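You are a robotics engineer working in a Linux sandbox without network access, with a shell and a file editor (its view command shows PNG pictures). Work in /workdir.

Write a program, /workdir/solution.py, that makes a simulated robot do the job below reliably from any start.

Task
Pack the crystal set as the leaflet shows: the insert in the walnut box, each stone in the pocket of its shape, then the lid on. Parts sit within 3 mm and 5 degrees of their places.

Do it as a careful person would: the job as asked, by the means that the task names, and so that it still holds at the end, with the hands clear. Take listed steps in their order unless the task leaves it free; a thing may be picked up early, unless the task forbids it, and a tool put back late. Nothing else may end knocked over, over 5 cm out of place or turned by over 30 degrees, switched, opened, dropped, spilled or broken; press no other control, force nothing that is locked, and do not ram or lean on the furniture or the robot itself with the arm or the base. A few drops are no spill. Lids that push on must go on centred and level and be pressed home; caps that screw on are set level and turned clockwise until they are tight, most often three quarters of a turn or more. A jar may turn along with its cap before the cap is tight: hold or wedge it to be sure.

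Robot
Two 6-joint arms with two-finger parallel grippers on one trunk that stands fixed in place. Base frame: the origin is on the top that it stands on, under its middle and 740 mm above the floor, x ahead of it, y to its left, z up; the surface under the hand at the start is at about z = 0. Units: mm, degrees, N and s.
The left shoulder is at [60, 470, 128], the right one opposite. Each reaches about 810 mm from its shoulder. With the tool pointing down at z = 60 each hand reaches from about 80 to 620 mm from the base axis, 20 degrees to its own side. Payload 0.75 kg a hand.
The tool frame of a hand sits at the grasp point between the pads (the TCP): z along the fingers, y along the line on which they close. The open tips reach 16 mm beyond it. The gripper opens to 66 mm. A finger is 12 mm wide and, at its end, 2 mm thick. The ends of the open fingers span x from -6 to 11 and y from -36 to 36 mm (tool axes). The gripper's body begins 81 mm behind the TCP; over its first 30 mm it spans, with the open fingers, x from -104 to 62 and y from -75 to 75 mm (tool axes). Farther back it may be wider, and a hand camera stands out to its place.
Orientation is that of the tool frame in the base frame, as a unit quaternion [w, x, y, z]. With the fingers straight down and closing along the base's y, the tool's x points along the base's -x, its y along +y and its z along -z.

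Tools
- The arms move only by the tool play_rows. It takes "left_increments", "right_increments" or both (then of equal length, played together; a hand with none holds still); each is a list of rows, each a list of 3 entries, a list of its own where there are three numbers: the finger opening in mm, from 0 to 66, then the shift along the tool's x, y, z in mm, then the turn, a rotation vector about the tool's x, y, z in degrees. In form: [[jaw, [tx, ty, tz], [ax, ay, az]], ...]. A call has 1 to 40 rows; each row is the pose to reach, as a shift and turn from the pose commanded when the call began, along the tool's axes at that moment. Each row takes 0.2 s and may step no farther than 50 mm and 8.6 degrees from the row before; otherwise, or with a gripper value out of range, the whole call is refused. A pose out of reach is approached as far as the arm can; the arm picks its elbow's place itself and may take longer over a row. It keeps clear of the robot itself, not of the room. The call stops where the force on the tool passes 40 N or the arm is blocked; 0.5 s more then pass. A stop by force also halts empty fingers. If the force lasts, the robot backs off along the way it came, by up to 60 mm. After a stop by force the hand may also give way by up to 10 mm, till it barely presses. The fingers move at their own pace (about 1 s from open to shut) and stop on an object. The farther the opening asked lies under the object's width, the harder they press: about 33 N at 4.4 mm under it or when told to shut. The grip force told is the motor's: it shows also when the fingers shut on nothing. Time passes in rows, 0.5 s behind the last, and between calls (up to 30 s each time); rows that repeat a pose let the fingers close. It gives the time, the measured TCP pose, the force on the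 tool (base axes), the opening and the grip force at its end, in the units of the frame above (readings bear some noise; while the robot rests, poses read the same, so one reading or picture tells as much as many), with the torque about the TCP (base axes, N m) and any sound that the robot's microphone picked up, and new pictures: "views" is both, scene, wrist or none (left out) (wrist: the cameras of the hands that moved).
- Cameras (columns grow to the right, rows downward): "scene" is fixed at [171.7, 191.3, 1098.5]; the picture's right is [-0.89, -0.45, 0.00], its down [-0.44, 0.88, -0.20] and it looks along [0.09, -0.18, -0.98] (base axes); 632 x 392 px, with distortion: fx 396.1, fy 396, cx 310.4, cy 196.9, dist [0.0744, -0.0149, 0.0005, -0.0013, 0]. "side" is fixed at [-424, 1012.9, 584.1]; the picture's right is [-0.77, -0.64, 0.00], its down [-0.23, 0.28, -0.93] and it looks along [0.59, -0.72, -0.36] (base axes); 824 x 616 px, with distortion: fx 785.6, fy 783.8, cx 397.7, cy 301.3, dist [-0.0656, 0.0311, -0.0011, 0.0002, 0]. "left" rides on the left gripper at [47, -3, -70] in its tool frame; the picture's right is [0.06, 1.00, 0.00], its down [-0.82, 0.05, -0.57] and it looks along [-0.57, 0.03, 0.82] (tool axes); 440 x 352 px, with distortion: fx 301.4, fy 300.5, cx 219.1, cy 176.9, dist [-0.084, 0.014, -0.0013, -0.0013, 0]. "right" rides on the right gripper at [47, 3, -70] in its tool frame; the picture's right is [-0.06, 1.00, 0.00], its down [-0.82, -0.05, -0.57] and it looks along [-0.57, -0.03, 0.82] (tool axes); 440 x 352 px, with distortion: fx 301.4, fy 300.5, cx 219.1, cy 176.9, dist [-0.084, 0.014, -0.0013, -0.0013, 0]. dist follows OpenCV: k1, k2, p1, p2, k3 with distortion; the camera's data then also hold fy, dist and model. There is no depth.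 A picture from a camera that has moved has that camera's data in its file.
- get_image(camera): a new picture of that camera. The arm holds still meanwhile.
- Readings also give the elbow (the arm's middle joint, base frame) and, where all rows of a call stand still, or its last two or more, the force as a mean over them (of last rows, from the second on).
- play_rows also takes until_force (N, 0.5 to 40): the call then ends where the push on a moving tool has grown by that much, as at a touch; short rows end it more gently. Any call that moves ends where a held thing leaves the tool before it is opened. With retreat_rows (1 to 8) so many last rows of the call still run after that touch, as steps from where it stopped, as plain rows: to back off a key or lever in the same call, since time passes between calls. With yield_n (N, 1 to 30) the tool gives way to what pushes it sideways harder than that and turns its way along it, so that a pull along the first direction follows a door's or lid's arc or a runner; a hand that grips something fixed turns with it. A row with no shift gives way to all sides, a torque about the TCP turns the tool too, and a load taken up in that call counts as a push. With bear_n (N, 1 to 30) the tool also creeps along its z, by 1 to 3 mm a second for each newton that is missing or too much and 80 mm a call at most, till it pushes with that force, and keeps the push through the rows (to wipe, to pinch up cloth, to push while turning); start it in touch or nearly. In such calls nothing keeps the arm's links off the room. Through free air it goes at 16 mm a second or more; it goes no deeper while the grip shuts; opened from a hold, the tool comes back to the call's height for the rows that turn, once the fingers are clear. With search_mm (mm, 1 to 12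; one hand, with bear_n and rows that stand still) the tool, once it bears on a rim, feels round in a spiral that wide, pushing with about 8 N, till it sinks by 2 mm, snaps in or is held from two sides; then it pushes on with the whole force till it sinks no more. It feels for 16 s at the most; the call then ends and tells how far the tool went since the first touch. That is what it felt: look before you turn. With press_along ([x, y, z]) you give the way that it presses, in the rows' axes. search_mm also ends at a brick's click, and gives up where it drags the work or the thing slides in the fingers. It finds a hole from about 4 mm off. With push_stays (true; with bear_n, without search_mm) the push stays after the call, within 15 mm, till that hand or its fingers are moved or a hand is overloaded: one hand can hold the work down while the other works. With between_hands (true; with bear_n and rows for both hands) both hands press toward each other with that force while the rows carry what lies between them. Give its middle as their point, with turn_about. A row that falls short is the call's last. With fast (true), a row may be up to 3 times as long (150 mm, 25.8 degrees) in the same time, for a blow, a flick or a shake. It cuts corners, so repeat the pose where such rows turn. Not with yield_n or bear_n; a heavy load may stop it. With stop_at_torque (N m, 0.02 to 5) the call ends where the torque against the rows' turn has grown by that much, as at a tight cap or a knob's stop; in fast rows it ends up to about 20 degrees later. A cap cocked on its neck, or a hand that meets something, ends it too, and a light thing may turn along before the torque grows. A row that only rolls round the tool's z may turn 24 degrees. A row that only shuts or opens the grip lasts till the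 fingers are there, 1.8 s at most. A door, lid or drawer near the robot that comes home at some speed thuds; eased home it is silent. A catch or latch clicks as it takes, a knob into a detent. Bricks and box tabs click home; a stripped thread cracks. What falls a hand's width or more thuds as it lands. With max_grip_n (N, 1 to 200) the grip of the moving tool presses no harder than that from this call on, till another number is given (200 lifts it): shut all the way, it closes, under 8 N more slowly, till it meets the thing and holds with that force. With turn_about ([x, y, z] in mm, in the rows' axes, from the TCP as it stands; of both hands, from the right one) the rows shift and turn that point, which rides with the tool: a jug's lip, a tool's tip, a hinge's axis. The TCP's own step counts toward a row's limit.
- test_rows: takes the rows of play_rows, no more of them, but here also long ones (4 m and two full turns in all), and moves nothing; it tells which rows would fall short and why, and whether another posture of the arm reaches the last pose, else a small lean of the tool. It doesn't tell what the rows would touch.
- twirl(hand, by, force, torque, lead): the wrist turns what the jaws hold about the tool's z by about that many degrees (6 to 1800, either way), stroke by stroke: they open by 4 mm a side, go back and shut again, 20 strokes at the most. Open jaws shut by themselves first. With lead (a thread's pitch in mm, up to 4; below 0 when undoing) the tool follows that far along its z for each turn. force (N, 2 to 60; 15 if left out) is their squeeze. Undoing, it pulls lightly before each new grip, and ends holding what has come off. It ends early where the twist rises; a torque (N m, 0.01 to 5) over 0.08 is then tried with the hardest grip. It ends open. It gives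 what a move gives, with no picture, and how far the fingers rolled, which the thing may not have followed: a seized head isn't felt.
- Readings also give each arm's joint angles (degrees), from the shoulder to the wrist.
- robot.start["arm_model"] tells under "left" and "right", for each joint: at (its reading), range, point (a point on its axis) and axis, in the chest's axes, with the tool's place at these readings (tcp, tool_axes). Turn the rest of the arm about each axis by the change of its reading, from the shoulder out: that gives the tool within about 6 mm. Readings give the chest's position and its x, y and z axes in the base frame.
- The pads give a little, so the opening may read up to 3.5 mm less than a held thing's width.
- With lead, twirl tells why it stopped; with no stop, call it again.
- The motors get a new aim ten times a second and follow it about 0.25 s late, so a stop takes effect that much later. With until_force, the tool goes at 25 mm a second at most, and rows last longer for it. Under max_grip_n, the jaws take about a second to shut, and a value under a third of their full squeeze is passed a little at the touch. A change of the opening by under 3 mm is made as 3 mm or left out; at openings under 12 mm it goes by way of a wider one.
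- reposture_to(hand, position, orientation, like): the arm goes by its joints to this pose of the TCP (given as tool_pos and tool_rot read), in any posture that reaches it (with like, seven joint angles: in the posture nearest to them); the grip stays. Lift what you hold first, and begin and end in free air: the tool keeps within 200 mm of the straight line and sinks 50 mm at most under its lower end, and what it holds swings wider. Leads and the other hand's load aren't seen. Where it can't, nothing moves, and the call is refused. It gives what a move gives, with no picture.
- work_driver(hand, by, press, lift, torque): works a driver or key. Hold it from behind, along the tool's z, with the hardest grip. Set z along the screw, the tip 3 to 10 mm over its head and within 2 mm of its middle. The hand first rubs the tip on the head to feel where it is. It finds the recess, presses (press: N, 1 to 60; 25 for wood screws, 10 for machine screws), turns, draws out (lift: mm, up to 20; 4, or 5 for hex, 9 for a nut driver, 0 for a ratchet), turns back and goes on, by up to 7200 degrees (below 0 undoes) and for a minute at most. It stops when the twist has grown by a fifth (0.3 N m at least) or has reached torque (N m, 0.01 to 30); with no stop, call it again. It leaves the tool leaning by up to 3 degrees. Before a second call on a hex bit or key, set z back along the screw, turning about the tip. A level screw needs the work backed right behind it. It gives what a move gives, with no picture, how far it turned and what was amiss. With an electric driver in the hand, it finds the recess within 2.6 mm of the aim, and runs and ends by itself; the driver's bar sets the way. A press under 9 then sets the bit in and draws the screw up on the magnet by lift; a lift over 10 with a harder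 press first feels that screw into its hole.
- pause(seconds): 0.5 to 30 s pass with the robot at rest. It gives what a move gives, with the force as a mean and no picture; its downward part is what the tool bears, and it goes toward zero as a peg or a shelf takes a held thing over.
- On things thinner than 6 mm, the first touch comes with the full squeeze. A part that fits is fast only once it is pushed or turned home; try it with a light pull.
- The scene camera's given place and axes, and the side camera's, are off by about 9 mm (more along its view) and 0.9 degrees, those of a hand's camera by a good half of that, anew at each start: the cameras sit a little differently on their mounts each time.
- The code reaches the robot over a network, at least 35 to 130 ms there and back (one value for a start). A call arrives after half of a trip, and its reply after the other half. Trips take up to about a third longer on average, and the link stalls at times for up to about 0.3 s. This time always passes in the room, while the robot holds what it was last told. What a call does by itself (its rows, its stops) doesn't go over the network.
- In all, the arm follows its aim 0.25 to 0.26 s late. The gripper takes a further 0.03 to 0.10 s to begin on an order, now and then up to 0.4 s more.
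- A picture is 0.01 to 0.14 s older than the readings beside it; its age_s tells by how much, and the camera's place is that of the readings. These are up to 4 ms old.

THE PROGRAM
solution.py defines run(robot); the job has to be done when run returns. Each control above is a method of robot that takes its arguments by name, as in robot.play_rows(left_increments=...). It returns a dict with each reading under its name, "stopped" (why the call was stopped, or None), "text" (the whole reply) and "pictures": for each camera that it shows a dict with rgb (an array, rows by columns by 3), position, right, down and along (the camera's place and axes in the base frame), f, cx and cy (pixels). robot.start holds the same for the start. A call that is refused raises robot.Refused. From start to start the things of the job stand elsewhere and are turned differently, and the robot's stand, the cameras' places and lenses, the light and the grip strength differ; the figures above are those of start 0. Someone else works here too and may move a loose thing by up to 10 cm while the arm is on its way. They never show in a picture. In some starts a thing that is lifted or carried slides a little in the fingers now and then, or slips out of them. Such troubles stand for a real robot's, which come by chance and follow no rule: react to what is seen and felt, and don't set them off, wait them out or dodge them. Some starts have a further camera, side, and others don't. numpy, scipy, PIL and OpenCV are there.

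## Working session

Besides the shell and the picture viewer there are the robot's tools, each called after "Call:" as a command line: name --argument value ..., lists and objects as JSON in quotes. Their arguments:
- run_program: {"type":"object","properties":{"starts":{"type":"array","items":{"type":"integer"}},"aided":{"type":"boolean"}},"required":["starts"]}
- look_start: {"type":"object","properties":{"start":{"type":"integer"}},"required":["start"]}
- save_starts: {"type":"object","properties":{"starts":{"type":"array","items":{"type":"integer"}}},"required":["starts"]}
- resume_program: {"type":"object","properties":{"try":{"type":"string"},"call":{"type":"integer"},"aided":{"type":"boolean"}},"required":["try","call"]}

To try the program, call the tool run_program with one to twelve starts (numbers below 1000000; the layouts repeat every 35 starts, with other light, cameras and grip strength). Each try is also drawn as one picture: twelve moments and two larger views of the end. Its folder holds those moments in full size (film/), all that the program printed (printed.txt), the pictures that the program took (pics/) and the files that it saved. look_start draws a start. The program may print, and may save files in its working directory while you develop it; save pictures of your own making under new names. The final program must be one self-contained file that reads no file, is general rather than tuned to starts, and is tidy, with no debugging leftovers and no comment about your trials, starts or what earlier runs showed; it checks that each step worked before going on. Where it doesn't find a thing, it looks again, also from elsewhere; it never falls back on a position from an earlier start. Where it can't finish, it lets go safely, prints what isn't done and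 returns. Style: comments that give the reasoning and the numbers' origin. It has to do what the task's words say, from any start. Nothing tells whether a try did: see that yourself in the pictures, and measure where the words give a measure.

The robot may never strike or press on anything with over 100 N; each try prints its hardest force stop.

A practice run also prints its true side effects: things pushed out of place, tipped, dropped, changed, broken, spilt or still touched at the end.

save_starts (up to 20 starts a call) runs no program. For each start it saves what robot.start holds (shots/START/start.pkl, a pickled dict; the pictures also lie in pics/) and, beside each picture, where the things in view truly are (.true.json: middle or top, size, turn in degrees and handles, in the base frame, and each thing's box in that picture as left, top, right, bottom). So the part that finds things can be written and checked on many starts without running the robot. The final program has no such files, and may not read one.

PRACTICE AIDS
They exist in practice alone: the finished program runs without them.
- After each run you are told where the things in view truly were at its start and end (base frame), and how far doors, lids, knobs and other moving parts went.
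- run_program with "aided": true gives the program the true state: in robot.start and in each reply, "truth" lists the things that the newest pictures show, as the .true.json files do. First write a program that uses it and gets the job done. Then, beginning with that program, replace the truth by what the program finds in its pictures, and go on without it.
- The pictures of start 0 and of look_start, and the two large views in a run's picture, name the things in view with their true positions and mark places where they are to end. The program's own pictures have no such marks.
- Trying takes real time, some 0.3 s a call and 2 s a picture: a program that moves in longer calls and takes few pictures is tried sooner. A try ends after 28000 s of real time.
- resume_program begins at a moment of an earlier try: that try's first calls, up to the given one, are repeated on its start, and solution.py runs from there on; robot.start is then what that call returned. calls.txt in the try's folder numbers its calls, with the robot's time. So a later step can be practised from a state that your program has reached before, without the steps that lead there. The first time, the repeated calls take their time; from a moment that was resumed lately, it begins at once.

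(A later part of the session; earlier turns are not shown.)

```bash
cd /workdir; python3 -c "
import numpy, scipy, cv2, PIL; print(numpy.__version__, scipy.__version__, cv2.__version__, PIL.__version__)
try:
    import matplotlib; print('mpl')
except Exception as e: print(e)
import json,pickle
for i in range(35):
    th={}
    for c in ['scene','side','left','right']:
        try:
            for t in json.load(open(f'shots/{i}/pics/000_{c}.true.json'))['things']: th[t['name']]=t
        except: pass
    s=pickle.load(open(f'shots/{i}/start.pkl','rb'))
    print(i, list(s['pictures']), s['left_tool_pos'], s['right_tool_pos'], s['pictures']['scene']['position'], s['pictures']['scene']['rgb'].shape, s['pictures']['left']['rgb'].shape)
    for n in ['walnut box','pocket insert','walnut lid','sorting tray','leaflet']:
        t=th.get(n)
        print('   ',n, t and (t['centre'],t['size'],t['yaw']), end='')
    print()
    print('    ',[ (n,t['centre'][:2],t['yaw']) for n,t in th.items() if n not in ['walnut box','pocket insert','walnut lid','sorting tray','leaflet']]) if i<6 else None
"; which gcc g++ cc
```

```text
2.3.5 1.16.1 4.12.0 12.3.0
No module named 'matplotlib'
0 ['scene', 'right', 'left', 'side'] [329.3, 131.5, 211.5] [345.5, -235.6, 211.8] [ 171.7  191.3 1098.5] (392, 632, 3) (352, 440, 3)
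    walnut box ([274.0, 10.0, 10.0], [296.0, 58.0, 20.0], -90.0)    pocket insert ([369.0, 217.0, 11.0], [285.0, 47.0, 22.0], -8.0)    walnut lid ([518.0, 392.0, 17.0], [296.0, 58.0, 34.0], -147.0)    sorting tray ([299.0, -306.0, 5.0], [160.0, 270.0, 10.0], -63.0)    leaflet ([628.0, 10.0, 133.0], [420.0, 193.0, 265.0], -90.0)
     [('jasper cube', [342.0, -324.0], -48.0), ('carnelian drop', [257.0, -288.0], 7.0), ('calcite star', [231.0, -380.0], -53.0), ('aventurine heart', [367.0, -232.0], -98.0), ('amazonite oval', [199.0, -318.0], -3.0), ('lapis diamond', [286.0, -352.0], -88.0), ('amethyst point', [312.0, -261.0], -43.0), ('barrel bead', [258.0, -509.0], -90.0), ('faceted bead', [370.0, -565.0], -90.0), ('wheel bead', [314.0, -565.0], -90.0), ('bead board', [314.0, -565.0], -90.0)]
1 ['scene', 'right', 'left', 'side'] [337.8, 106.4, 210.5] [304.8, -180.9, 274.5] [  -2.2 -185.7 1022.4] (392, 632, 3) (352, 440, 3)
    walnut box ([274.0, 10.0, 10.0], [296.0, 58.0, 20.0], -90.0)    pocket insert ([365.0, 211.0, 11.0], [285.0, 47.0, 22.0], 4.0)    walnut lid ([354.0, 382.0, 17.0], [296.0, 58.0, 34.0], -23.0)    sorting tray ([272.0, -272.0, 5.0], [160.0, 270.0, 10.0], -95.0)    leaflet ([582.0, -68.0, 133.0], [420.0, 193.0, 265.0], -86.0)
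     [('jasper cube', [299.0, -310.0], -80.0), ('carnelian drop', [246.0, -234.0], -25.0), ('calcite star', [175.0, -298.0], -85.0), ('aventurine heart', [369.0, -245.0], -130.0), ('amazonite oval', [181.0, -229.0], -35.0), ('lapis diamond', [236.0, -304.0], -120.0), ('amethyst point', [307.0, -240.0], -75.0), ('barrel bead', [258.0, -509.0], -90.0)]
2 ['scene', 'right', 'left', 'side'] [346.8, 70.0, 209.5] [363.1, -288.8, 265.6] [ 5.0000e-01 -1.5700e+01  1.0293e+03] (392, 632, 3) (352, 440, 3)
    walnut box ([274.0, 10.0, 10.0], [296.0, 58.0, 20.0], -90.0)    pocket insert ([393.0, 3.0, 11.0], [285.0, 47.0, 22.0], -103.0)    walnut lid ([260.0, 339.0, 17.0], [296.0, 58.0, 34.0], 6.0)    sorting tray ([244.0, -292.0, 5.0], [160.0, 270.0, 10.0], -106.0)    leaflet ([621.0, -14.0, 133.0], [420.0, 193.0, 265.0], -91.0)
     [('jasper cube', [263.0, -333.0], -91.0), ('carnelian drop', [225.0, -249.0], -36.0), ('calcite star', [143.0, -299.0], -96.0), ('aventurine heart', [344.0, -283.0], -141.0), ('amazonite oval', [162.0, -232.0], -46.0), ('lapis diamond', [202.0, -316.0], -131.0), ('amethyst point', [284.0, -267.0], -86.0), ('barrel bead', [258.0, -509.0], -90.0), ('faceted bead', [370.0, -565.0], -90.0), ('wheel bead', [314.0, -565.0], -90.0), ('bead board', [314.0, -565.0], -90.0)]
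3 ['scene', 'right', 'left', 'side'] [332.3, 122.8, 249.2] [383.9, -166.4, 211.2] [-132.9  225.  1389.2] (392, 632, 3) (352, 440, 3)
    walnut box ([224.0, 60.0, 10.0], [296.0, 58.0, 20.0], -90.0)    pocket insert ([327.0, 84.0, 11.0], [285.0, 47.0, 22.0], -89.0)    walnut lid ([353.0, 429.0, 17.0], [296.0, 58.0, 34.0], -60.0)    sorting tray ([322.0, -242.0, 5.0], [160.0, 270.0, 10.0], -86.0)    leaflet ([578.0, 60.0, 133.0], [420.0, 193.0, 265.0], -90.0)
     [('jasper cube', [355.0, -275.0], -71.0), ('carnelian drop', [290.0, -208.0], -16.0), ('calcite star', [230.0, -283.0], -76.0), ('aventurine heart', [414.0, -200.0], -121.0), ('amazonite oval', [225.0, -213.0], -26.0), ('lapis diamond', [292.0, -279.0], -111.0), ('amethyst point', [352.0, -205.0], -66.0), ('barrel bead', [208.0, -459.0], -90.0), ('faceted bead', [320.0, -515.0], -90.0), ('wheel bead', [264.0, -515.0], -90.0), ('bead board', [264.0, -515.0], -90.0)]
4 ['scene', 'right', 'left', 'side'] [350.5, 51.2, 210.2] [360.8, -212.1, 211.3] [ 24.7  11.  987.8] (392, 632, 3) (352, 440, 3)
    walnut box ([274.0, -40.0, 10.0], [296.0, 58.0, 20.0], -90.0)    pocket insert ([270.0, 194.0, 11.0], [285.0, 47.0, 22.0], -12.0)    walnut lid ([437.0, 331.0, 17.0], [296.0, 58.0, 34.0], 167.0)    sorting tray ([356.0, -314.0, 5.0], [160.0, 270.0, 10.0], -76.0)    leaflet ([628.0, -40.0, 133.0], [420.0, 193.0, 265.0], -90.0)
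     [('jasper cube', [394.0, -341.0], -61.0), ('carnelian drop', [319.0, -287.0], -6.0), ('calcite star', [273.0, -371.0], -66.0), ('aventurine heart', [439.0, -257.0], -111.0), ('amazonite oval', [256.0, -303.0], -16.0), ('lapis diamond', [333.0, -356.0], -101.0), ('amethyst point', [379.0, -272.0], -56.0), ('barrel bead', [258.0, -559.0], -90.0), ('faceted bead', [370.0, -615.0], -90.0), ('wheel bead', [314.0, -615.0], -90.0)]
5 ['scene', 'right', 'left', 'side'] [325.2, 139.9, 234.8] [343.2, -86.5, 210.6] [ 530.9 -121.1  991.3] (392, 632, 3) (352, 440, 3)
    walnut box ([224.0, 60.0, 10.0], [296.0, 58.0, 20.0], -90.0)    pocket insert ([327.0, 298.0, 11.0], [285.0, 47.0, 22.0], 3.0)    walnut lid ([419.0, 432.0, 17.0], [296.0, 58.0, 34.0], -23.0)    sorting tray ([279.0, -225.0, 5.0], [160.0, 270.0, 10.0], -91.0)    leaflet ([558.0, -10.0, 133.0], [420.0, 193.0, 265.0], -98.0)
     [('jasper cube', [309.0, -260.0], -76.0), ('carnelian drop', [251.0, -188.0], -21.0), ('calcite star', [184.0, -257.0], -81.0), ('aventurine heart', [375.0, -191.0], -126.0), ('amazonite oval', [185.0, -187.0], -31.0), ('lapis diamond', [246.0, -259.0], -116.0), ('amethyst point', [312.0, -190.0], -71.0), ('barrel bead', [208.0, -459.0], -90.0)]
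6 ['scene', 'right', 'left', 'side'] [330.4, 128.7, 211.0] [305.0, -180.1, 255.3] [141.5 357.6 954.3] (392, 632, 3) (352, 440, 3)
    walnut box ([274.0, 60.0, 10.0], [296.0, 58.0, 20.0], -90.0)    pocket insert ([458.0, 164.0, 11.0], [285.0, 47.0, 22.0], -85.0)    walnut lid ([363.0, 267.0, 17.0], [296.0, 58.0, 34.0], -89.0)    sorting tray ([334.0, -228.0, 5.0], [160.0, 270.0, 10.0], -100.0)    leaflet ([622.0, 88.0, 133.0], [420.0, 193.0, 265.0], -92.0)
7 ['scene', 'right', 'left', 'side'] [307.7, 175.2, 258.1] [333.4, -118.5, 211.0] [ -34.9  241.  1044.5] (392, 632, 3) (352, 440, 3)
    walnut box ([274.0, 110.0, 10.0], [296.0, 58.0, 20.0], -90.0)    pocket insert ([324.0, 306.0, 11.0], [285.0, 47.0, 22.0], 2.0)    walnut lid ([446.0, 461.0, 17.0], [296.0, 58.0, 34.0], 160.0)    sorting tray ([296.0, -215.0, 5.0], [160.0, 270.0, 10.0], -93.0)    leaflet ([630.0, 32.0, 133.0], [420.0, 193.0, 265.0], -88.0)
8 ['scene', 'right', 'left', 'side'] [347.7, 67.1, 209.4] [343.9, -238.3, 268.8] [ -55.9   75.8 1057.6] (392, 632, 3) (352, 440, 3)
    walnut box ([224.0, 10.0, 10.0], [296.0, 58.0, 20.0], -90.0)    pocket insert ([346.0, 1.0, 11.0], [285.0, 47.0, 22.0], -74.0)    walnut lid ([279.0, 361.0, 17.0], [296.0, 58.0, 34.0], -59.0)    sorting tray ([258.0, -293.0, 5.0], [160.0, 270.0, 10.0], -109.0)    leaflet ([570.0, -113.0, 133.0], [420.0, 193.0, 265.0], -88.0)
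9 ['scene', 'right', 'left', 'side'] [350.0, 54.2, 209.7] [442.6, -344.1, 212.0] [  44.6  111.5 1093.9] (392, 632, 3) (352, 440, 3)
    walnut box ([224.0, -40.0, 10.0], [296.0, 58.0, 20.0], -90.0)    pocket insert ([345.0, 40.0, 11.0], [285.0, 47.0, 22.0], 111.0)    walnut lid ([377.0, 366.0, 17.0], [296.0, 58.0, 34.0], 117.0)    sorting tray ([309.0, -345.0, 5.0], [160.0, 270.0, 10.0], -88.0)    leaflet ([543.0, -33.0, 133.0], [420.0, 193.0, 265.0], -90.0)
10 ['scene', 'right', 'left', 'side'] [325.3, 140.2, 210.5] [312.4, -167.3, 281.0] [ 121.   153.9 1090.7] (392, 632, 3) (352, 440, 3)
    walnut box ([274.0, 60.0, 10.0], [296.0, 58.0, 20.0], -90.0)    pocket insert ([398.0, 76.0, 11.0], [285.0, 47.0, 22.0], -84.0)    walnut lid ([429.0, 466.0, 17.0], [296.0, 58.0, 34.0], -151.0)    sorting tray ([340.0, -230.0, 5.0], [160.0, 270.0, 10.0], -94.0)    leaflet ([612.0, 30.0, 133.0], [420.0, 193.0, 265.0], -87.0)
11 ['scene', 'right', 'left', 'side'] [359.2, 215.7, 236.8] [279.3, -76.8, 252.1] [ 439.3   45.3 1435. ] (392, 632, 3) (352, 440, 3)
    walnut box ([274.0, 110.0, 10.0], [296.0, 58.0, 20.0], -90.0)    pocket insert ([369.0, 335.0, 11.0], [285.0, 47.0, 22.0], 0.0)    walnut lid ([331.0, 474.0, 17.0], [296.0, 58.0, 34.0], 30.0)    sorting tray ([315.0, -230.0, 5.0], [160.0, 270.0, 10.0], -69.0)    leaflet ([614.0, 68.0, 133.0], [420.0, 193.0, 265.0], -96.0)
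12 ['scene', 'right', 'left', 'side'] [346.7, 235.0, 259.2] [396.7, -470.6, 255.3] [ 352.3  129.5 1154.3] (392, 632, 3) (352, 440, 3)
    walnut box None    pocket insert ([390.0, 340.0, 11.0], [285.0, 47.0, 22.0], 11.0)    walnut lid ([323.0, 490.0, 17.0], [296.0, 58.0, 34.0], -18.0)    sorting tray None    leaflet None
13 ['scene', 'right', 'left', 'side'] [336.6, 111.6, 210.2] [325.0, -140.4, 210.4] [  29.2   62.8 1041.3] (392, 632, 3) (352, 440, 3)
    walnut box ([224.0, 60.0, 10.0], [296.0, 58.0, 20.0], -90.0)    pocket insert ([434.0, 388.0, 11.0], [285.0, 47.0, 22.0], -174.0)    walnut lid ([323.0, 127.0, 17.0], [296.0, 58.0, 34.0], 97.0)    sorting tray ([304.0, -239.0, 5.0], [160.0, 270.0, 10.0], -66.0)    leaflet ([578.0, 60.0, 133.0], [420.0, 193.0, 265.0], -90.0)
14 ['scene', 'right', 'left', 'side'] [289.7, 16.2, 229.8] [365.7, -320.1, 282.6] [  58.1 -115.4 1108.5] (392, 632, 3) (352, 440, 3)
    walnut box ([274.0, -40.0, 10.0], [296.0, 58.0, 20.0], -90.0)    pocket insert ([394.0, 40.0, 11.0], [285.0, 47.0, 22.0], -75.0)    walnut lid ([351.0, 361.0, 17.0], [296.0, 58.0, 34.0], 48.0)    sorting tray ([320.0, -371.0, 5.0], [160.0, 270.0, 10.0], -93.0)    leaflet ([604.0, -97.0, 133.0], [420.0, 193.0, 265.0], -83.0)
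15 ['scene', 'right', 'left', 'side'] [363.2, 341.4, 251.5] [289.9, -6.9, 209.3] [-115.5  185.9 1035.1] (392, 632, 3) (352, 440, 3)
    walnut box ([224.0, 110.0, 10.0], [296.0, 58.0, 20.0], -90.0)    pocket insert ([261.0, 349.0, 11.0], [285.0, 47.0, 22.0], 2.0)    walnut lid ([290.0, 524.0, 17.0], [296.0, 58.0, 34.0], 131.0)    sorting tray ([284.0, -155.0, 5.0], [160.0, 270.0, 10.0], -92.0)    leaflet ([560.0, -9.0, 133.0], [420.0, 193.0, 265.0], -88.0)
16 ['scene', 'right', 'left', 'side'] [347.9, 65.2, 209.9] [294.3, -197.2, 295.0] [   7.4  133.7 1036.2] (392, 632, 3) (352, 440, 3)
    walnut box ([274.0, 10.0, 10.0], [296.0, 58.0, 20.0], -90.0)    pocket insert ([359.0, 33.0, 11.0], [285.0, 47.0, 22.0], 92.0)    walnut lid ([445.0, 351.0, 17.0], [296.0, 58.0, 34.0], 18.0)    sorting tray ([249.0, -272.0, 5.0], [160.0, 270.0, 10.0], -80.0)    leaflet ([600.0, -60.0, 133.0], [420.0, 193.0, 265.0], -93.0)
17 ['scene', 'right', 'left', 'side'] [346.6, 71.8, 210.4] [269.8, -229.8, 309.4] [-322.2  570.4  640.6] (392, 632, 3) (352, 440, 3)
    walnut box ([224.0, -40.0, 10.0], [296.0, 58.0, 20.0], -90.0)    pocket insert ([185.0, 260.0, 11.0], [285.0, 47.0, 22.0], 9.0)    walnut lid ([384.0, 390.0, 17.0], [296.0, 58.0, 34.0], -12.0)    sorting tray ([298.0, -373.0, 5.0], [160.0, 270.0, 10.0], -113.0)    leaflet ([521.0, -9.0, 133.0], [420.0, 193.0, 265.0], -89.0)
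18 ['scene', 'right', 'left', 'side'] [353.1, 33.6, 209.2] [357.7, -276.0, 243.7] [ 109.5   25.6 1038.3] (392, 632, 3) (352, 440, 3)
    walnut box ([274.0, -40.0, 10.0], [296.0, 58.0, 20.0], -90.0)    pocket insert ([394.0, 42.0, 11.0], [285.0, 47.0, 22.0], -110.0)    walnut lid ([368.0, 365.0, 17.0], [296.0, 58.0, 34.0], -5.0)    sorting tray ([380.0, -305.0, 5.0], [160.0, 270.0, 10.0], -90.0)    leaflet ([632.0, -69.0, 133.0], [420.0, 193.0, 265.0], -90.0)
19 ['scene', 'right', 'left', 'side'] [336.7, 110.0, 210.9] [372.0, -191.0, 211.4] [ 179.   199.2 1010.7] (392, 632, 3) (352, 440, 3)
    walnut box ([274.0, 10.0, 10.0], [296.0, 58.0, 20.0], -90.0)    pocket insert ([402.0, 219.0, 11.0], [285.0, 47.0, 22.0], 7.0)    walnut lid ([306.0, 313.0, 17.0], [296.0, 58.0, 34.0], 178.0)    sorting tray ([251.0, -289.0, 5.0], [160.0, 270.0, 10.0], -92.0)    leaflet ([573.0, -60.0, 133.0], [420.0, 193.0, 265.0], -98.0)
20 ['scene', 'right', 'left', 'side'] [308.3, 174.8, 239.2] [344.2, -83.5, 210.3] [ -88.9  306.2 1437.9] (392, 632, 3) (352, 440, 3)
    walnut box ([274.0, 110.0, 10.0], [296.0, 58.0, 20.0], -90.0)    pocket insert ([382.0, 332.0, 11.0], [285.0, 47.0, 22.0], 2.0)    walnut lid ([388.0, 515.0, 17.0], [296.0, 58.0, 34.0], -126.0)    sorting tray ([272.0, -228.0, 5.0], [160.0, 270.0, 10.0], -85.0)    leaflet ([539.0, 40.0, 133.0], [420.0, 193.0, 265.0], -89.0)
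21 ['scene', 'right', 'left', 'side'] [346.3, 74.8, 210.4] [381.2, -236.9, 211.4] [ -42.4   74.6 1075.6] (392, 632, 3) (352, 440, 3)
    walnut box ([274.0, 10.0, 10.0], [296.0, 58.0, 20.0], -90.0)    pocket insert ([283.0, 208.0, 11.0], [285.0, 47.0, 22.0], 3.0)    walnut lid ([350.0, 425.0, 17.0], [296.0, 58.0, 34.0], 145.0)    sorting tray ([321.0, -301.0, 5.0], [160.0, 270.0, 10.0], -100.0)    leaflet ([601.0, -31.0, 133.0], [420.0, 193.0, 265.0], -84.0)
22 ['scene', 'right', 'left', 'side'] [345.1, 82.5, 243.6] [403.1, -289.2, 232.9] [-128.2    1.6 1380.6] (392, 632, 3) (352, 440, 3)
    walnut box ([224.0, 10.0, 10.0], [296.0, 58.0, 20.0], -90.0)    pocket insert ([345.0, 7.0, 11.0], [285.0, 47.0, 22.0], -80.0)    walnut lid ([339.0, 383.0, 17.0], [296.0, 58.0, 34.0], -133.0)    sorting tray ([259.0, -248.0, 5.0], [160.0, 270.0, 10.0], -89.0)    leaflet ([578.0, 10.0, 133.0], [420.0, 193.0, 265.0], -90.0)
23 ['scene', 'right', 'left', 'side'] [401.2, 241.8, 211.2] [344.2, -83.8, 209.7] [ -18.3  185.7 1014.7] (392, 632, 3) (352, 440, 3)
    walnut box ([274.0, 110.0, 10.0], [296.0, 58.0, 20.0], -90.0)    pocket insert ([405.0, 361.0, 11.0], [285.0, 47.0, 22.0], -7.0)    walnut lid ([373.0, 450.0, 17.0], [296.0, 58.0, 34.0], -1.0)    sorting tray ([258.0, -237.0, 5.0], [160.0, 270.0, 10.0], -108.0)    leaflet ([576.0, 70.0, 133.0], [420.0, 193.0, 265.0], -96.0)
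24 ['scene', 'right', 'left', 'side'] [337.3, 109.1, 210.3] [305.2, -180.7, 245.3] [ -37.8  423.9 1327.5] (392, 632, 3) (352, 440, 3)
    walnut box ([274.0, 10.0, 10.0], [296.0, 58.0, 20.0], -90.0)    pocket insert ([253.0, 286.0, 11.0], [285.0, 47.0, 22.0], 169.0)    walnut lid ([424.0, 415.0, 17.0], [296.0, 58.0, 34.0], -172.0)    sorting tray ([270.0, -283.0, 5.0], [160.0, 270.0, 10.0], -85.0)    leaflet ([554.0, -73.0, 133.0], [420.0, 193.0, 265.0], -98.0)
25 ['scene', 'right', 'left', 'side'] [339.0, 102.9, 209.8] [404.3, -254.6, 211.6] [  47.3  155.5 1080.7] (392, 632, 3) (352, 440, 3)
    walnut box ([274.0, 10.0, 10.0], [296.0, 58.0, 20.0], -90.0)    pocket insert ([471.0, 170.0, 11.0], [285.0, 47.0, 22.0], -90.0)    walnut lid ([324.0, 452.0, 17.0], [296.0, 58.0, 34.0], -161.0)    sorting tray ([297.0, -282.0, 5.0], [160.0, 270.0, 10.0], -94.0)    leaflet ([617.0, -4.0, 133.0], [420.0, 193.0, 265.0], -90.0)
26 ['scene', 'right', 'left', 'side'] [334.0, 117.7, 210.7] [270.6, -104.9, 269.9] [ 440.8 -131.2 1418.5] (392, 632, 3) (352, 440, 3)
    walnut box ([274.0, 110.0, 10.0], [296.0, 58.0, 20.0], -90.0)    pocket insert ([351.0, 125.0, 11.0], [285.0, 47.0, 22.0], 94.0)    walnut lid ([468.0, 402.0, 17.0], [296.0, 58.0, 34.0], -14.0)    sorting tray ([241.0, -231.0, 5.0], [160.0, 270.0, 10.0], -75.0)    leaflet ([593.0, 86.0, 133.0], [420.0, 193.0, 265.0], -91.0)
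27 ['scene', 'right', 'left', 'side'] [341.9, 92.8, 210.4] [352.8, -223.9, 212.5] [  83.8  165.8 1429. ] (392, 632, 3) (352, 440, 3)
    walnut box ([274.0, 10.0, 10.0], [296.0, 58.0, 20.0], -90.0)    pocket insert ([383.0, 220.0, 11.0], [285.0, 47.0, 22.0], -3.0)    walnut lid ([416.0, 373.0, 17.0], [296.0, 58.0, 34.0], -29.0)    sorting tray ([287.0, -328.0, 5.0], [160.0, 270.0, 10.0], -107.0)    leaflet ([584.0, -64.0, 133.0], [420.0, 193.0, 265.0], -93.0)
28 ['scene', 'right', 'left', 'side'] [337.1, 108.5, 210.5] [370.8, -193.9, 211.5] [  25.9   64.3 1431.7] (392, 632, 3) (352, 440, 3)
    walnut box ([224.0, 60.0, 10.0], [296.0, 58.0, 20.0], -90.0)    pocket insert ([351.0, 74.0, 11.0], [285.0, 47.0, 22.0], 80.0)    walnut lid ([501.0, 397.0, 17.0], [296.0, 58.0, 34.0], 2.0)    sorting tray ([245.0, -267.0, 5.0], [160.0, 270.0, 10.0], -79.0)    leaflet ([573.0, 69.0, 133.0], [420.0, 193.0, 265.0], -93.0)
29 ['scene', 'right', 'left', 'side'] [339.6, 102.6, 230.1] [317.3, -157.3, 259.5] [-128.5  178.  1373.9] (392, 632, 3) (352, 440, 3)
    walnut box ([274.0, 10.0, 10.0], [296.0, 58.0, 20.0], -90.0)    pocket insert ([462.0, 235.0, 11.0], [285.0, 47.0, 22.0], 8.0)    walnut lid ([439.0, 404.0, 17.0], [296.0, 58.0, 34.0], 12.0)    sorting tray ([279.0, -288.0, 5.0], [160.0, 270.0, 10.0], -74.0)    leaflet ([567.0, -69.0, 133.0], [420.0, 193.0, 265.0], -89.0)
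30 ['scene', 'right', 'left', 'side'] [332.5, 122.5, 259.0] [321.2, -148.2, 211.1] [  40.8   84.6 1076.6] (392, 632, 3) (352, 440, 3)
    walnut box ([224.0, 60.0, 10.0], [296.0, 58.0, 20.0], -90.0)    pocket insert ([362.0, 85.0, 11.0], [285.0, 47.0, 22.0], 69.0)    walnut lid ([446.0, 455.0, 17.0], [296.0, 58.0, 34.0], 175.0)    sorting tray ([279.0, -281.0, 5.0], [160.0, 270.0, 10.0], -78.0)    leaflet ([578.0, 60.0, 133.0], [420.0, 193.0, 265.0], -90.0)
31 ['scene', 'right', 'left', 'side'] [343.8, 85.3, 211.0] [304.0, -182.5, 263.4] [-159.9  717.1  622.6] (392, 632, 3) (352, 440, 3)
    walnut box ([274.0, 10.0, 10.0], [296.0, 58.0, 20.0], -90.0)    pocket insert ([429.0, 232.0, 11.0], [285.0, 47.0, 22.0], -12.0)    walnut lid ([344.0, 409.0, 17.0], [296.0, 58.0, 34.0], 157.0)    sorting tray ([322.0, -288.0, 5.0], [160.0, 270.0, 10.0], -79.0)    leaflet ([613.0, -103.0, 133.0], [420.0, 193.0, 265.0], -91.0)
32 ['scene', 'right', 'left', 'side'] [351.8, 43.6, 209.8] [357.2, -265.9, 242.7] [  22.7  102.7 1050.5] (392, 632, 3) (352, 440, 3)
    walnut box ([274.0, 10.0, 10.0], [296.0, 58.0, 20.0], -90.0)    pocket insert ([432.0, 109.0, 11.0], [285.0, 47.0, 22.0], -102.0)    walnut lid ([328.0, 384.0, 17.0], [296.0, 58.0, 34.0], 160.0)    sorting tray ([352.0, -319.0, 5.0], [160.0, 270.0, 10.0], -71.0)    leaflet ([605.0, 53.0, 133.0], [420.0, 193.0, 265.0], -88.0)
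33 ['scene', 'right', 'left', 'side'] [343.3, 87.8, 210.6] [317.3, -157.7, 211.3] [  79.5  -56.6 1055.2] (392, 632, 3) (352, 440, 3)
    walnut box ([274.0, 10.0, 10.0], [296.0, 58.0, 20.0], -90.0)    pocket insert ([337.0, 220.0, 11.0], [285.0, 47.0, 22.0], 4.0)    walnut lid ([274.0, 329.0, 17.0], [296.0, 58.0, 34.0], -168.0)    sorting tray ([263.0, -258.0, 5.0], [160.0, 270.0, 10.0], -81.0)    leaflet ([569.0, -59.0, 133.0], [420.0, 193.0, 265.0], -78.0)
34 ['scene', 'right', 'left', 'side'] [333.0, 122.0, 211.2] [327.2, -135.1, 210.7] [ -67.2   46.4 1346.2] (392, 632, 3) (352, 440, 3)
    walnut box ([274.0, 10.0, 10.0], [296.0, 58.0, 20.0], -90.0)    pocket insert ([221.0, 253.0, 11.0], [285.0, 47.0, 22.0], 12.0)    walnut lid ([374.0, 386.0, 17.0], [296.0, 58.0, 34.0], -174.0)    sorting tray ([313.0, -245.0, 5.0], [160.0, 270.0, 10.0], -89.0)    leaflet ([614.0, -65.0, 133.0], [420.0, 193.0, 265.0], -95.0)which: no gcc in (/usr/local/sbin:/usr/local/bin:/usr/sbin:/usr/bin:/sbin:/bin)
which: no g++ in (/usr/local/sbin:/usr/local/bin:/usr/sbin:/usr/bin:/sbin:/bin)
which: no cc in (/usr/local/sbin:/usr/local/bin:/usr/sbin:/usr/bin:/sbin:/bin)
```

```bash
cd /workdir; mkdir -p tmp; python3 -c "
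import cv2, numpy as np
for k in range(3):
    ims=[cv2.imread(f'shots/{i}/pics/000_scene.png') for i in range(k*12,min(35,k*12+12))]
    ims=[cv2.resize(i,(632,392)) for i in ims]
    while len(ims)<12: ims.append(ims[0]*0)
    cv2.imwrite(f'tmp/m{k}.png',np.vstack([np.hstack(ims[r*3:r*3+3]) for r in range(4)]))
"
```

```text
(no output)
```

View /workdir/tmp/m0.png

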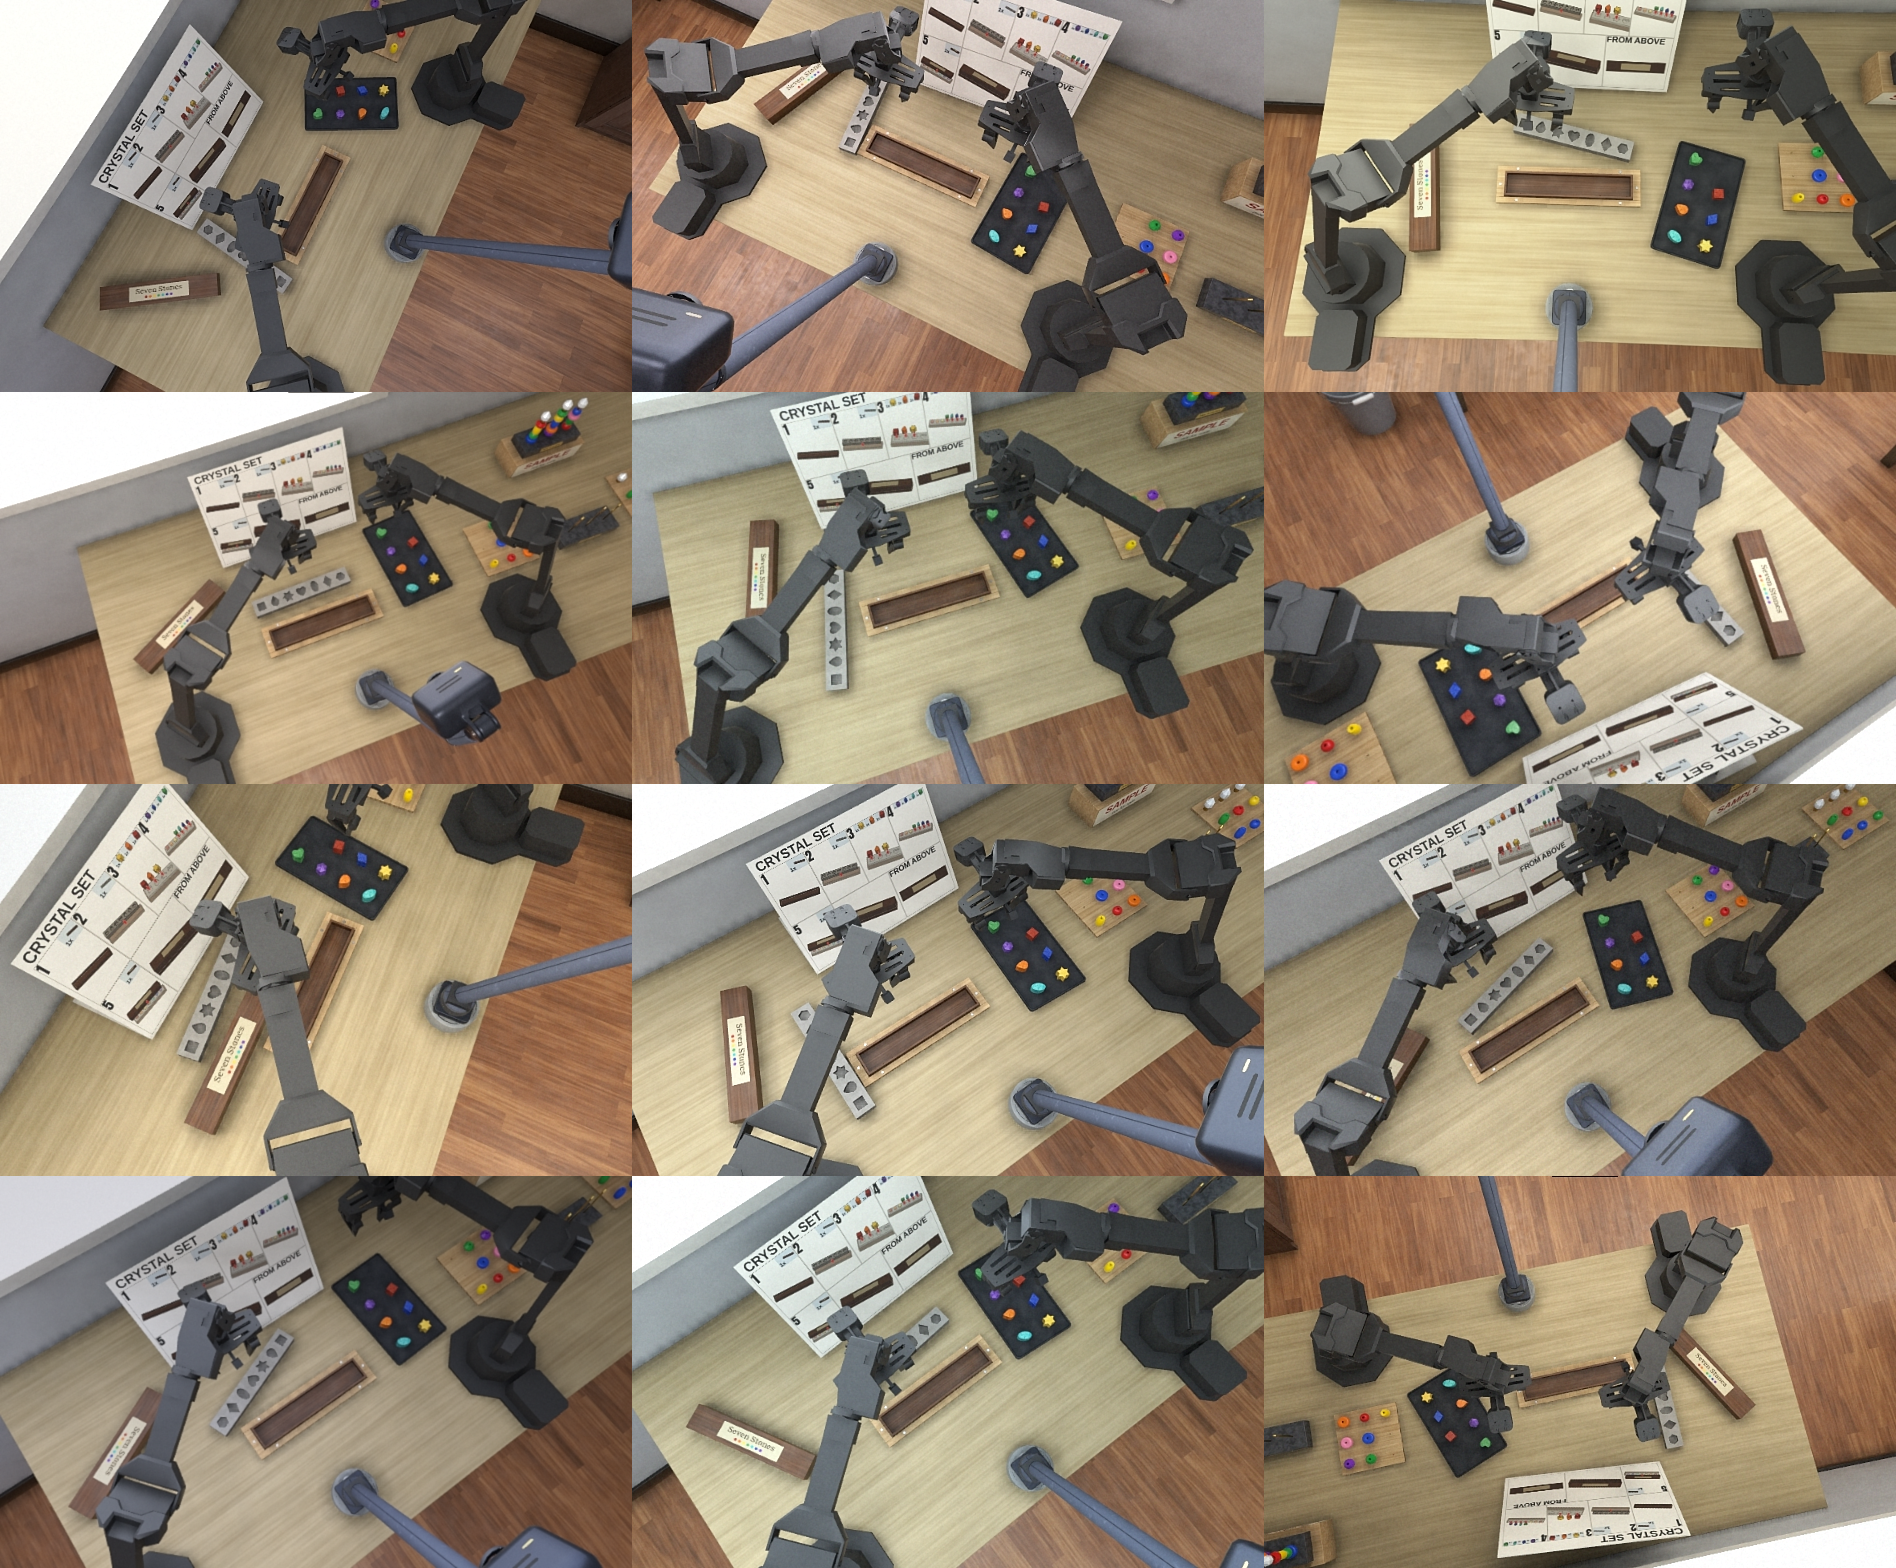

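View /workdir/tmp/m1.png

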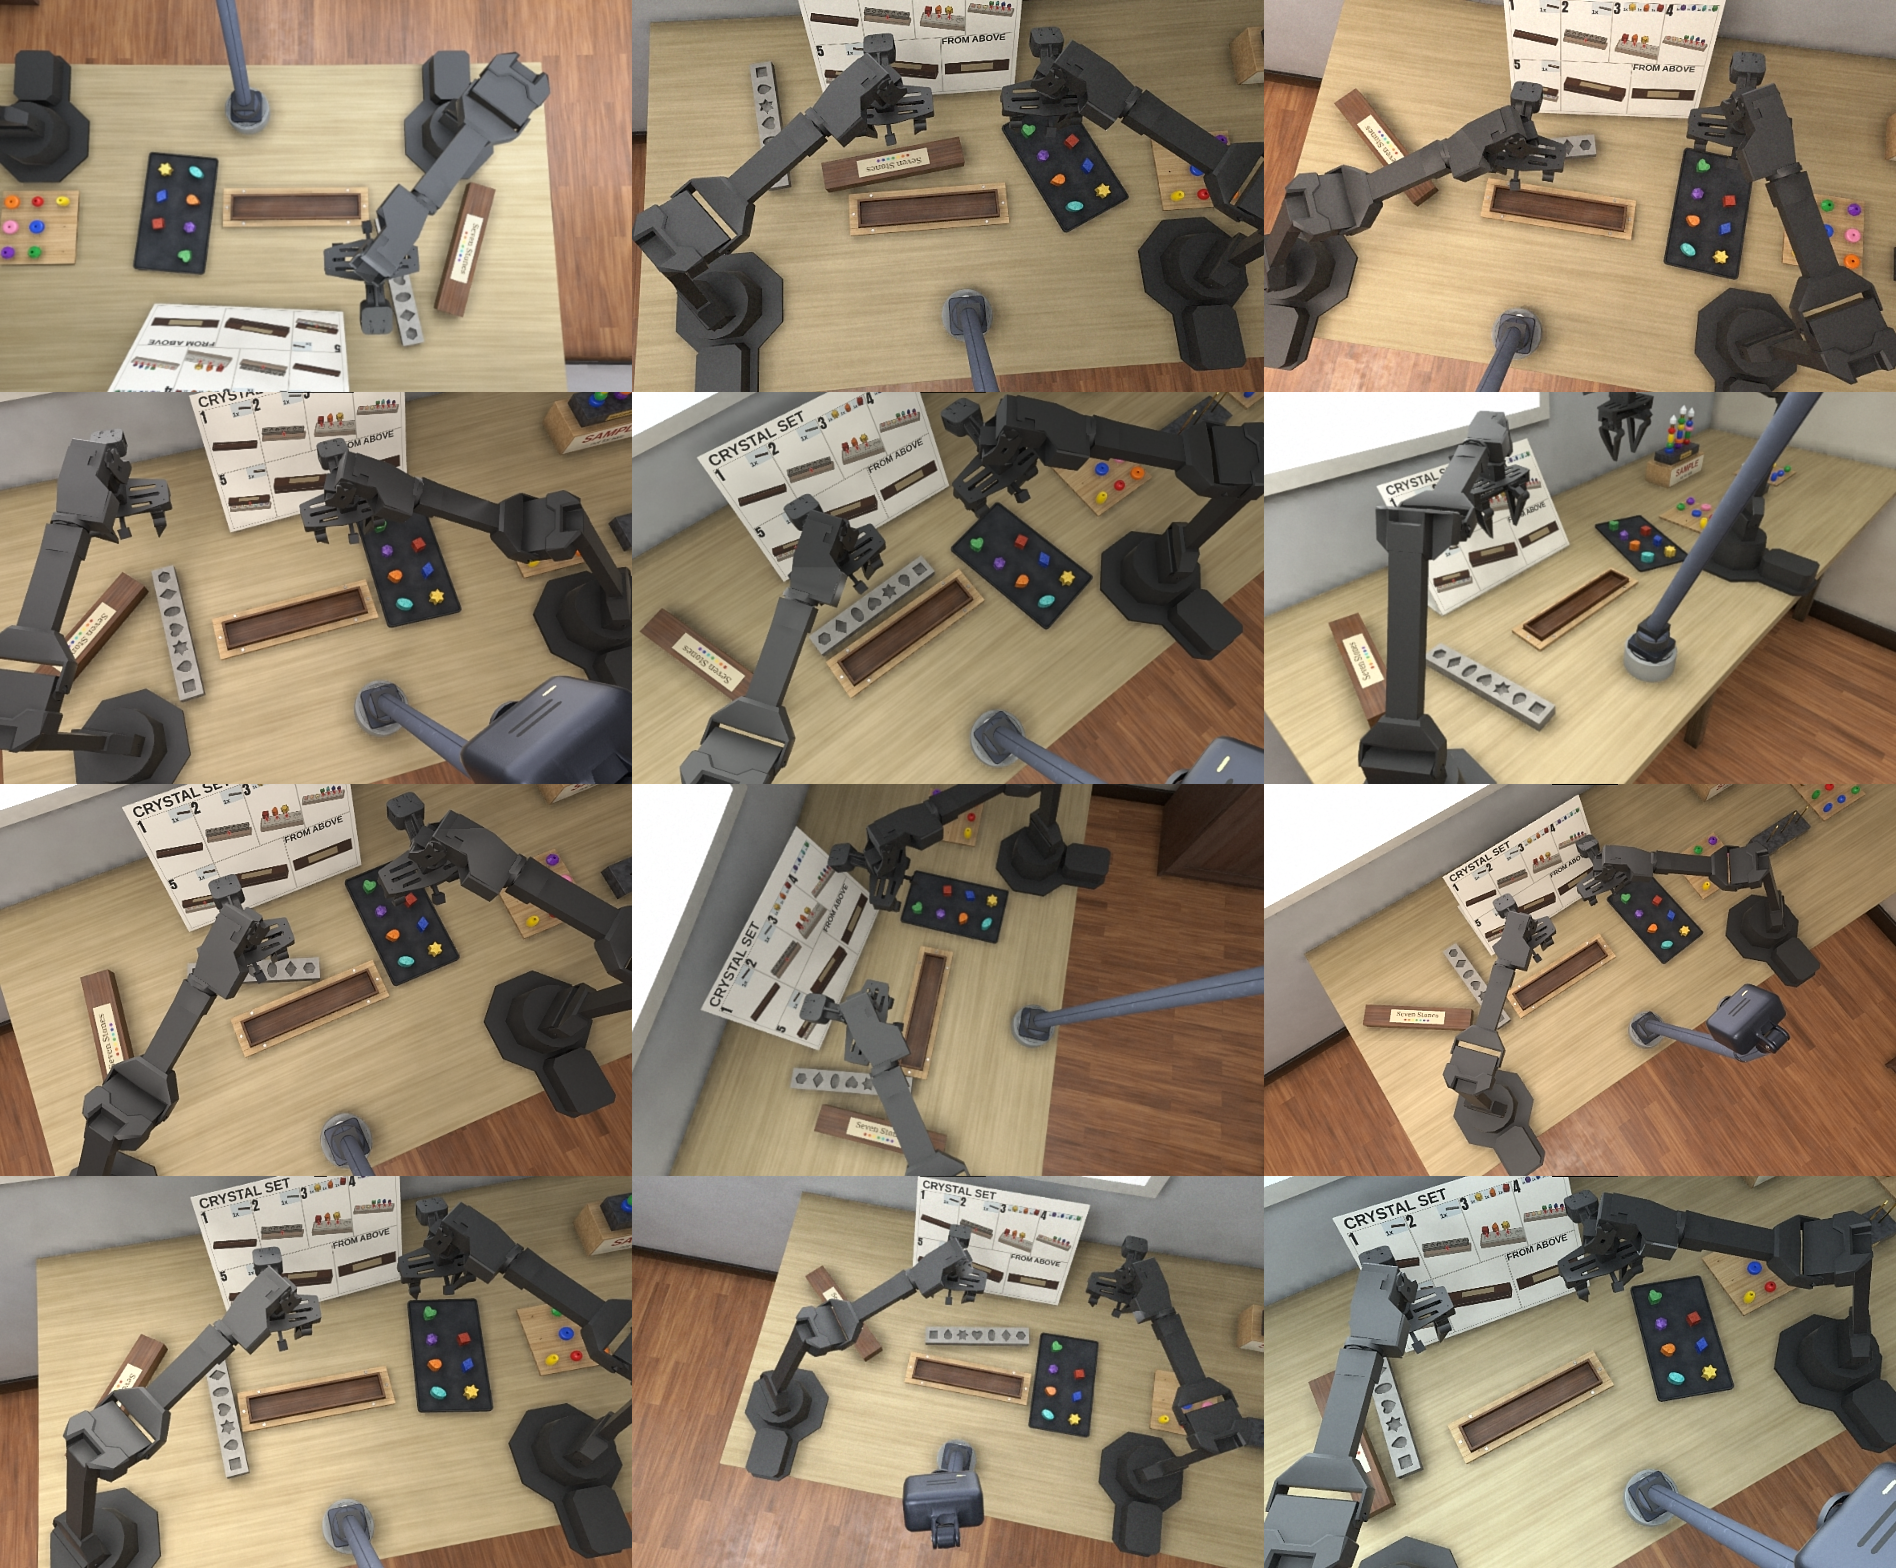

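View /workdir/tmp/m2.png

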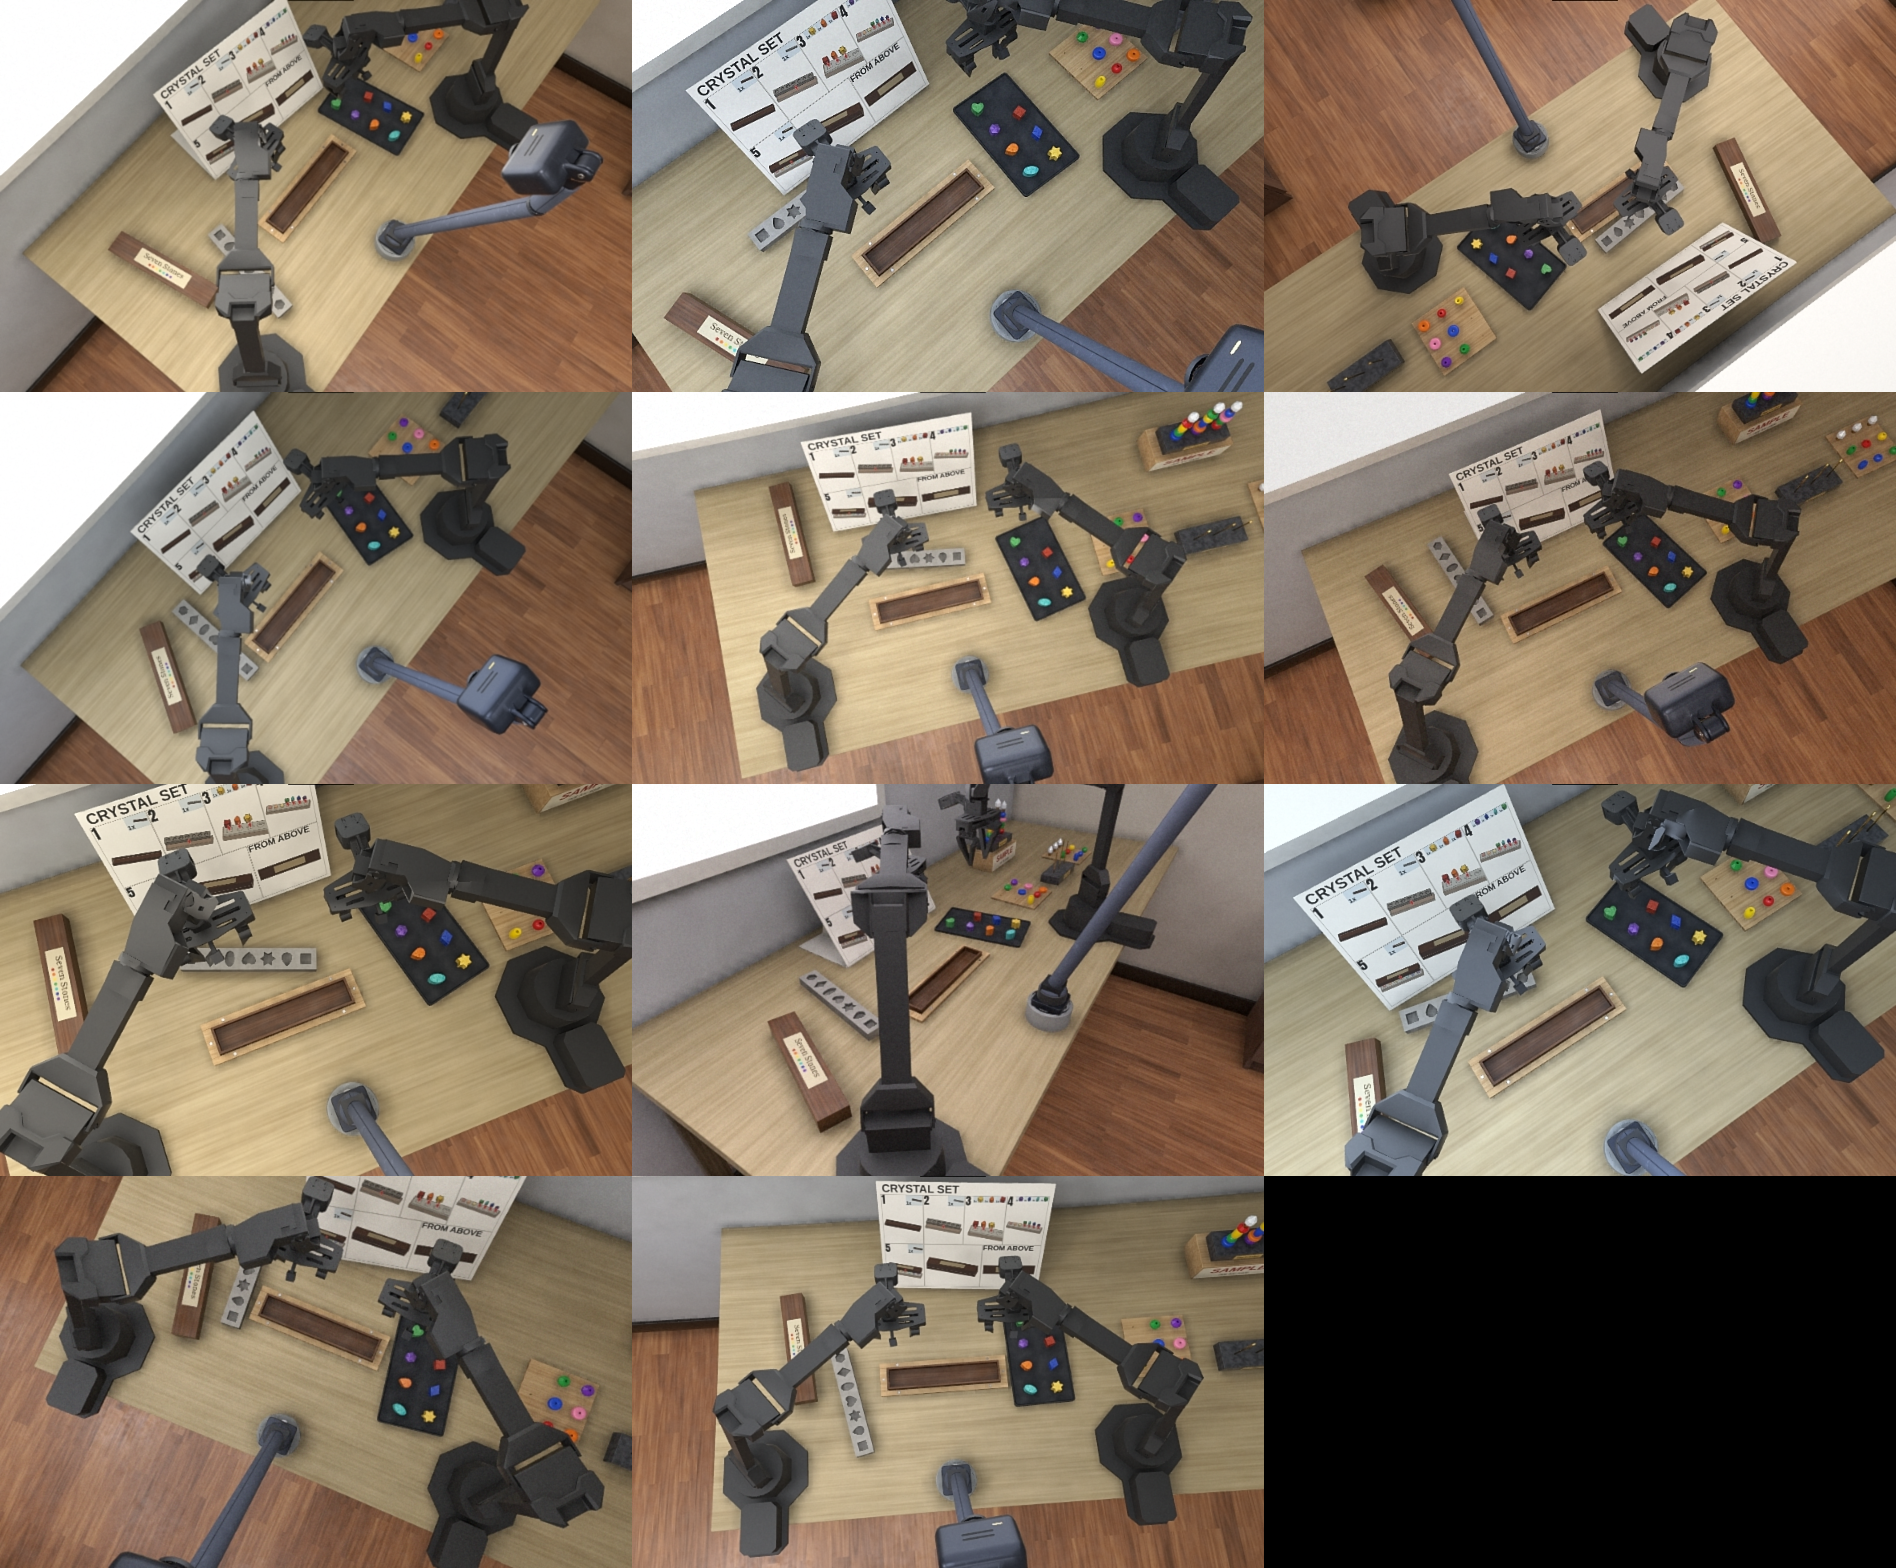

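```bash
cd /workdir; python3 -c "
import cv2, numpy as np
ims=[cv2.imread(f'shots/{i}/pics/000_left.png') for i in [0,2,8,9,14,16]]+[cv2.imread(f'shots/{i}/pics/000_right.png') for i in [0,2,9,12,18,25]]
cv2.imwrite('tmp/a.png',np.vstack([np.hstack(ims[r*4:r*4+4]) for r in range(3)]))
a=cv2.imread('shots/25/pics/000_scene.png')[0:220,40:320]
b=cv2.imread('shots/16/pics/000_scene.png')[0:220,50:330]
cv2.imwrite('tmp/b.png',cv2.resize(np.hstack([a,b]),None,fx=3,fy=3,interpolation=cv2.INTER_CUBIC))
"
```

```text
(no output)
```

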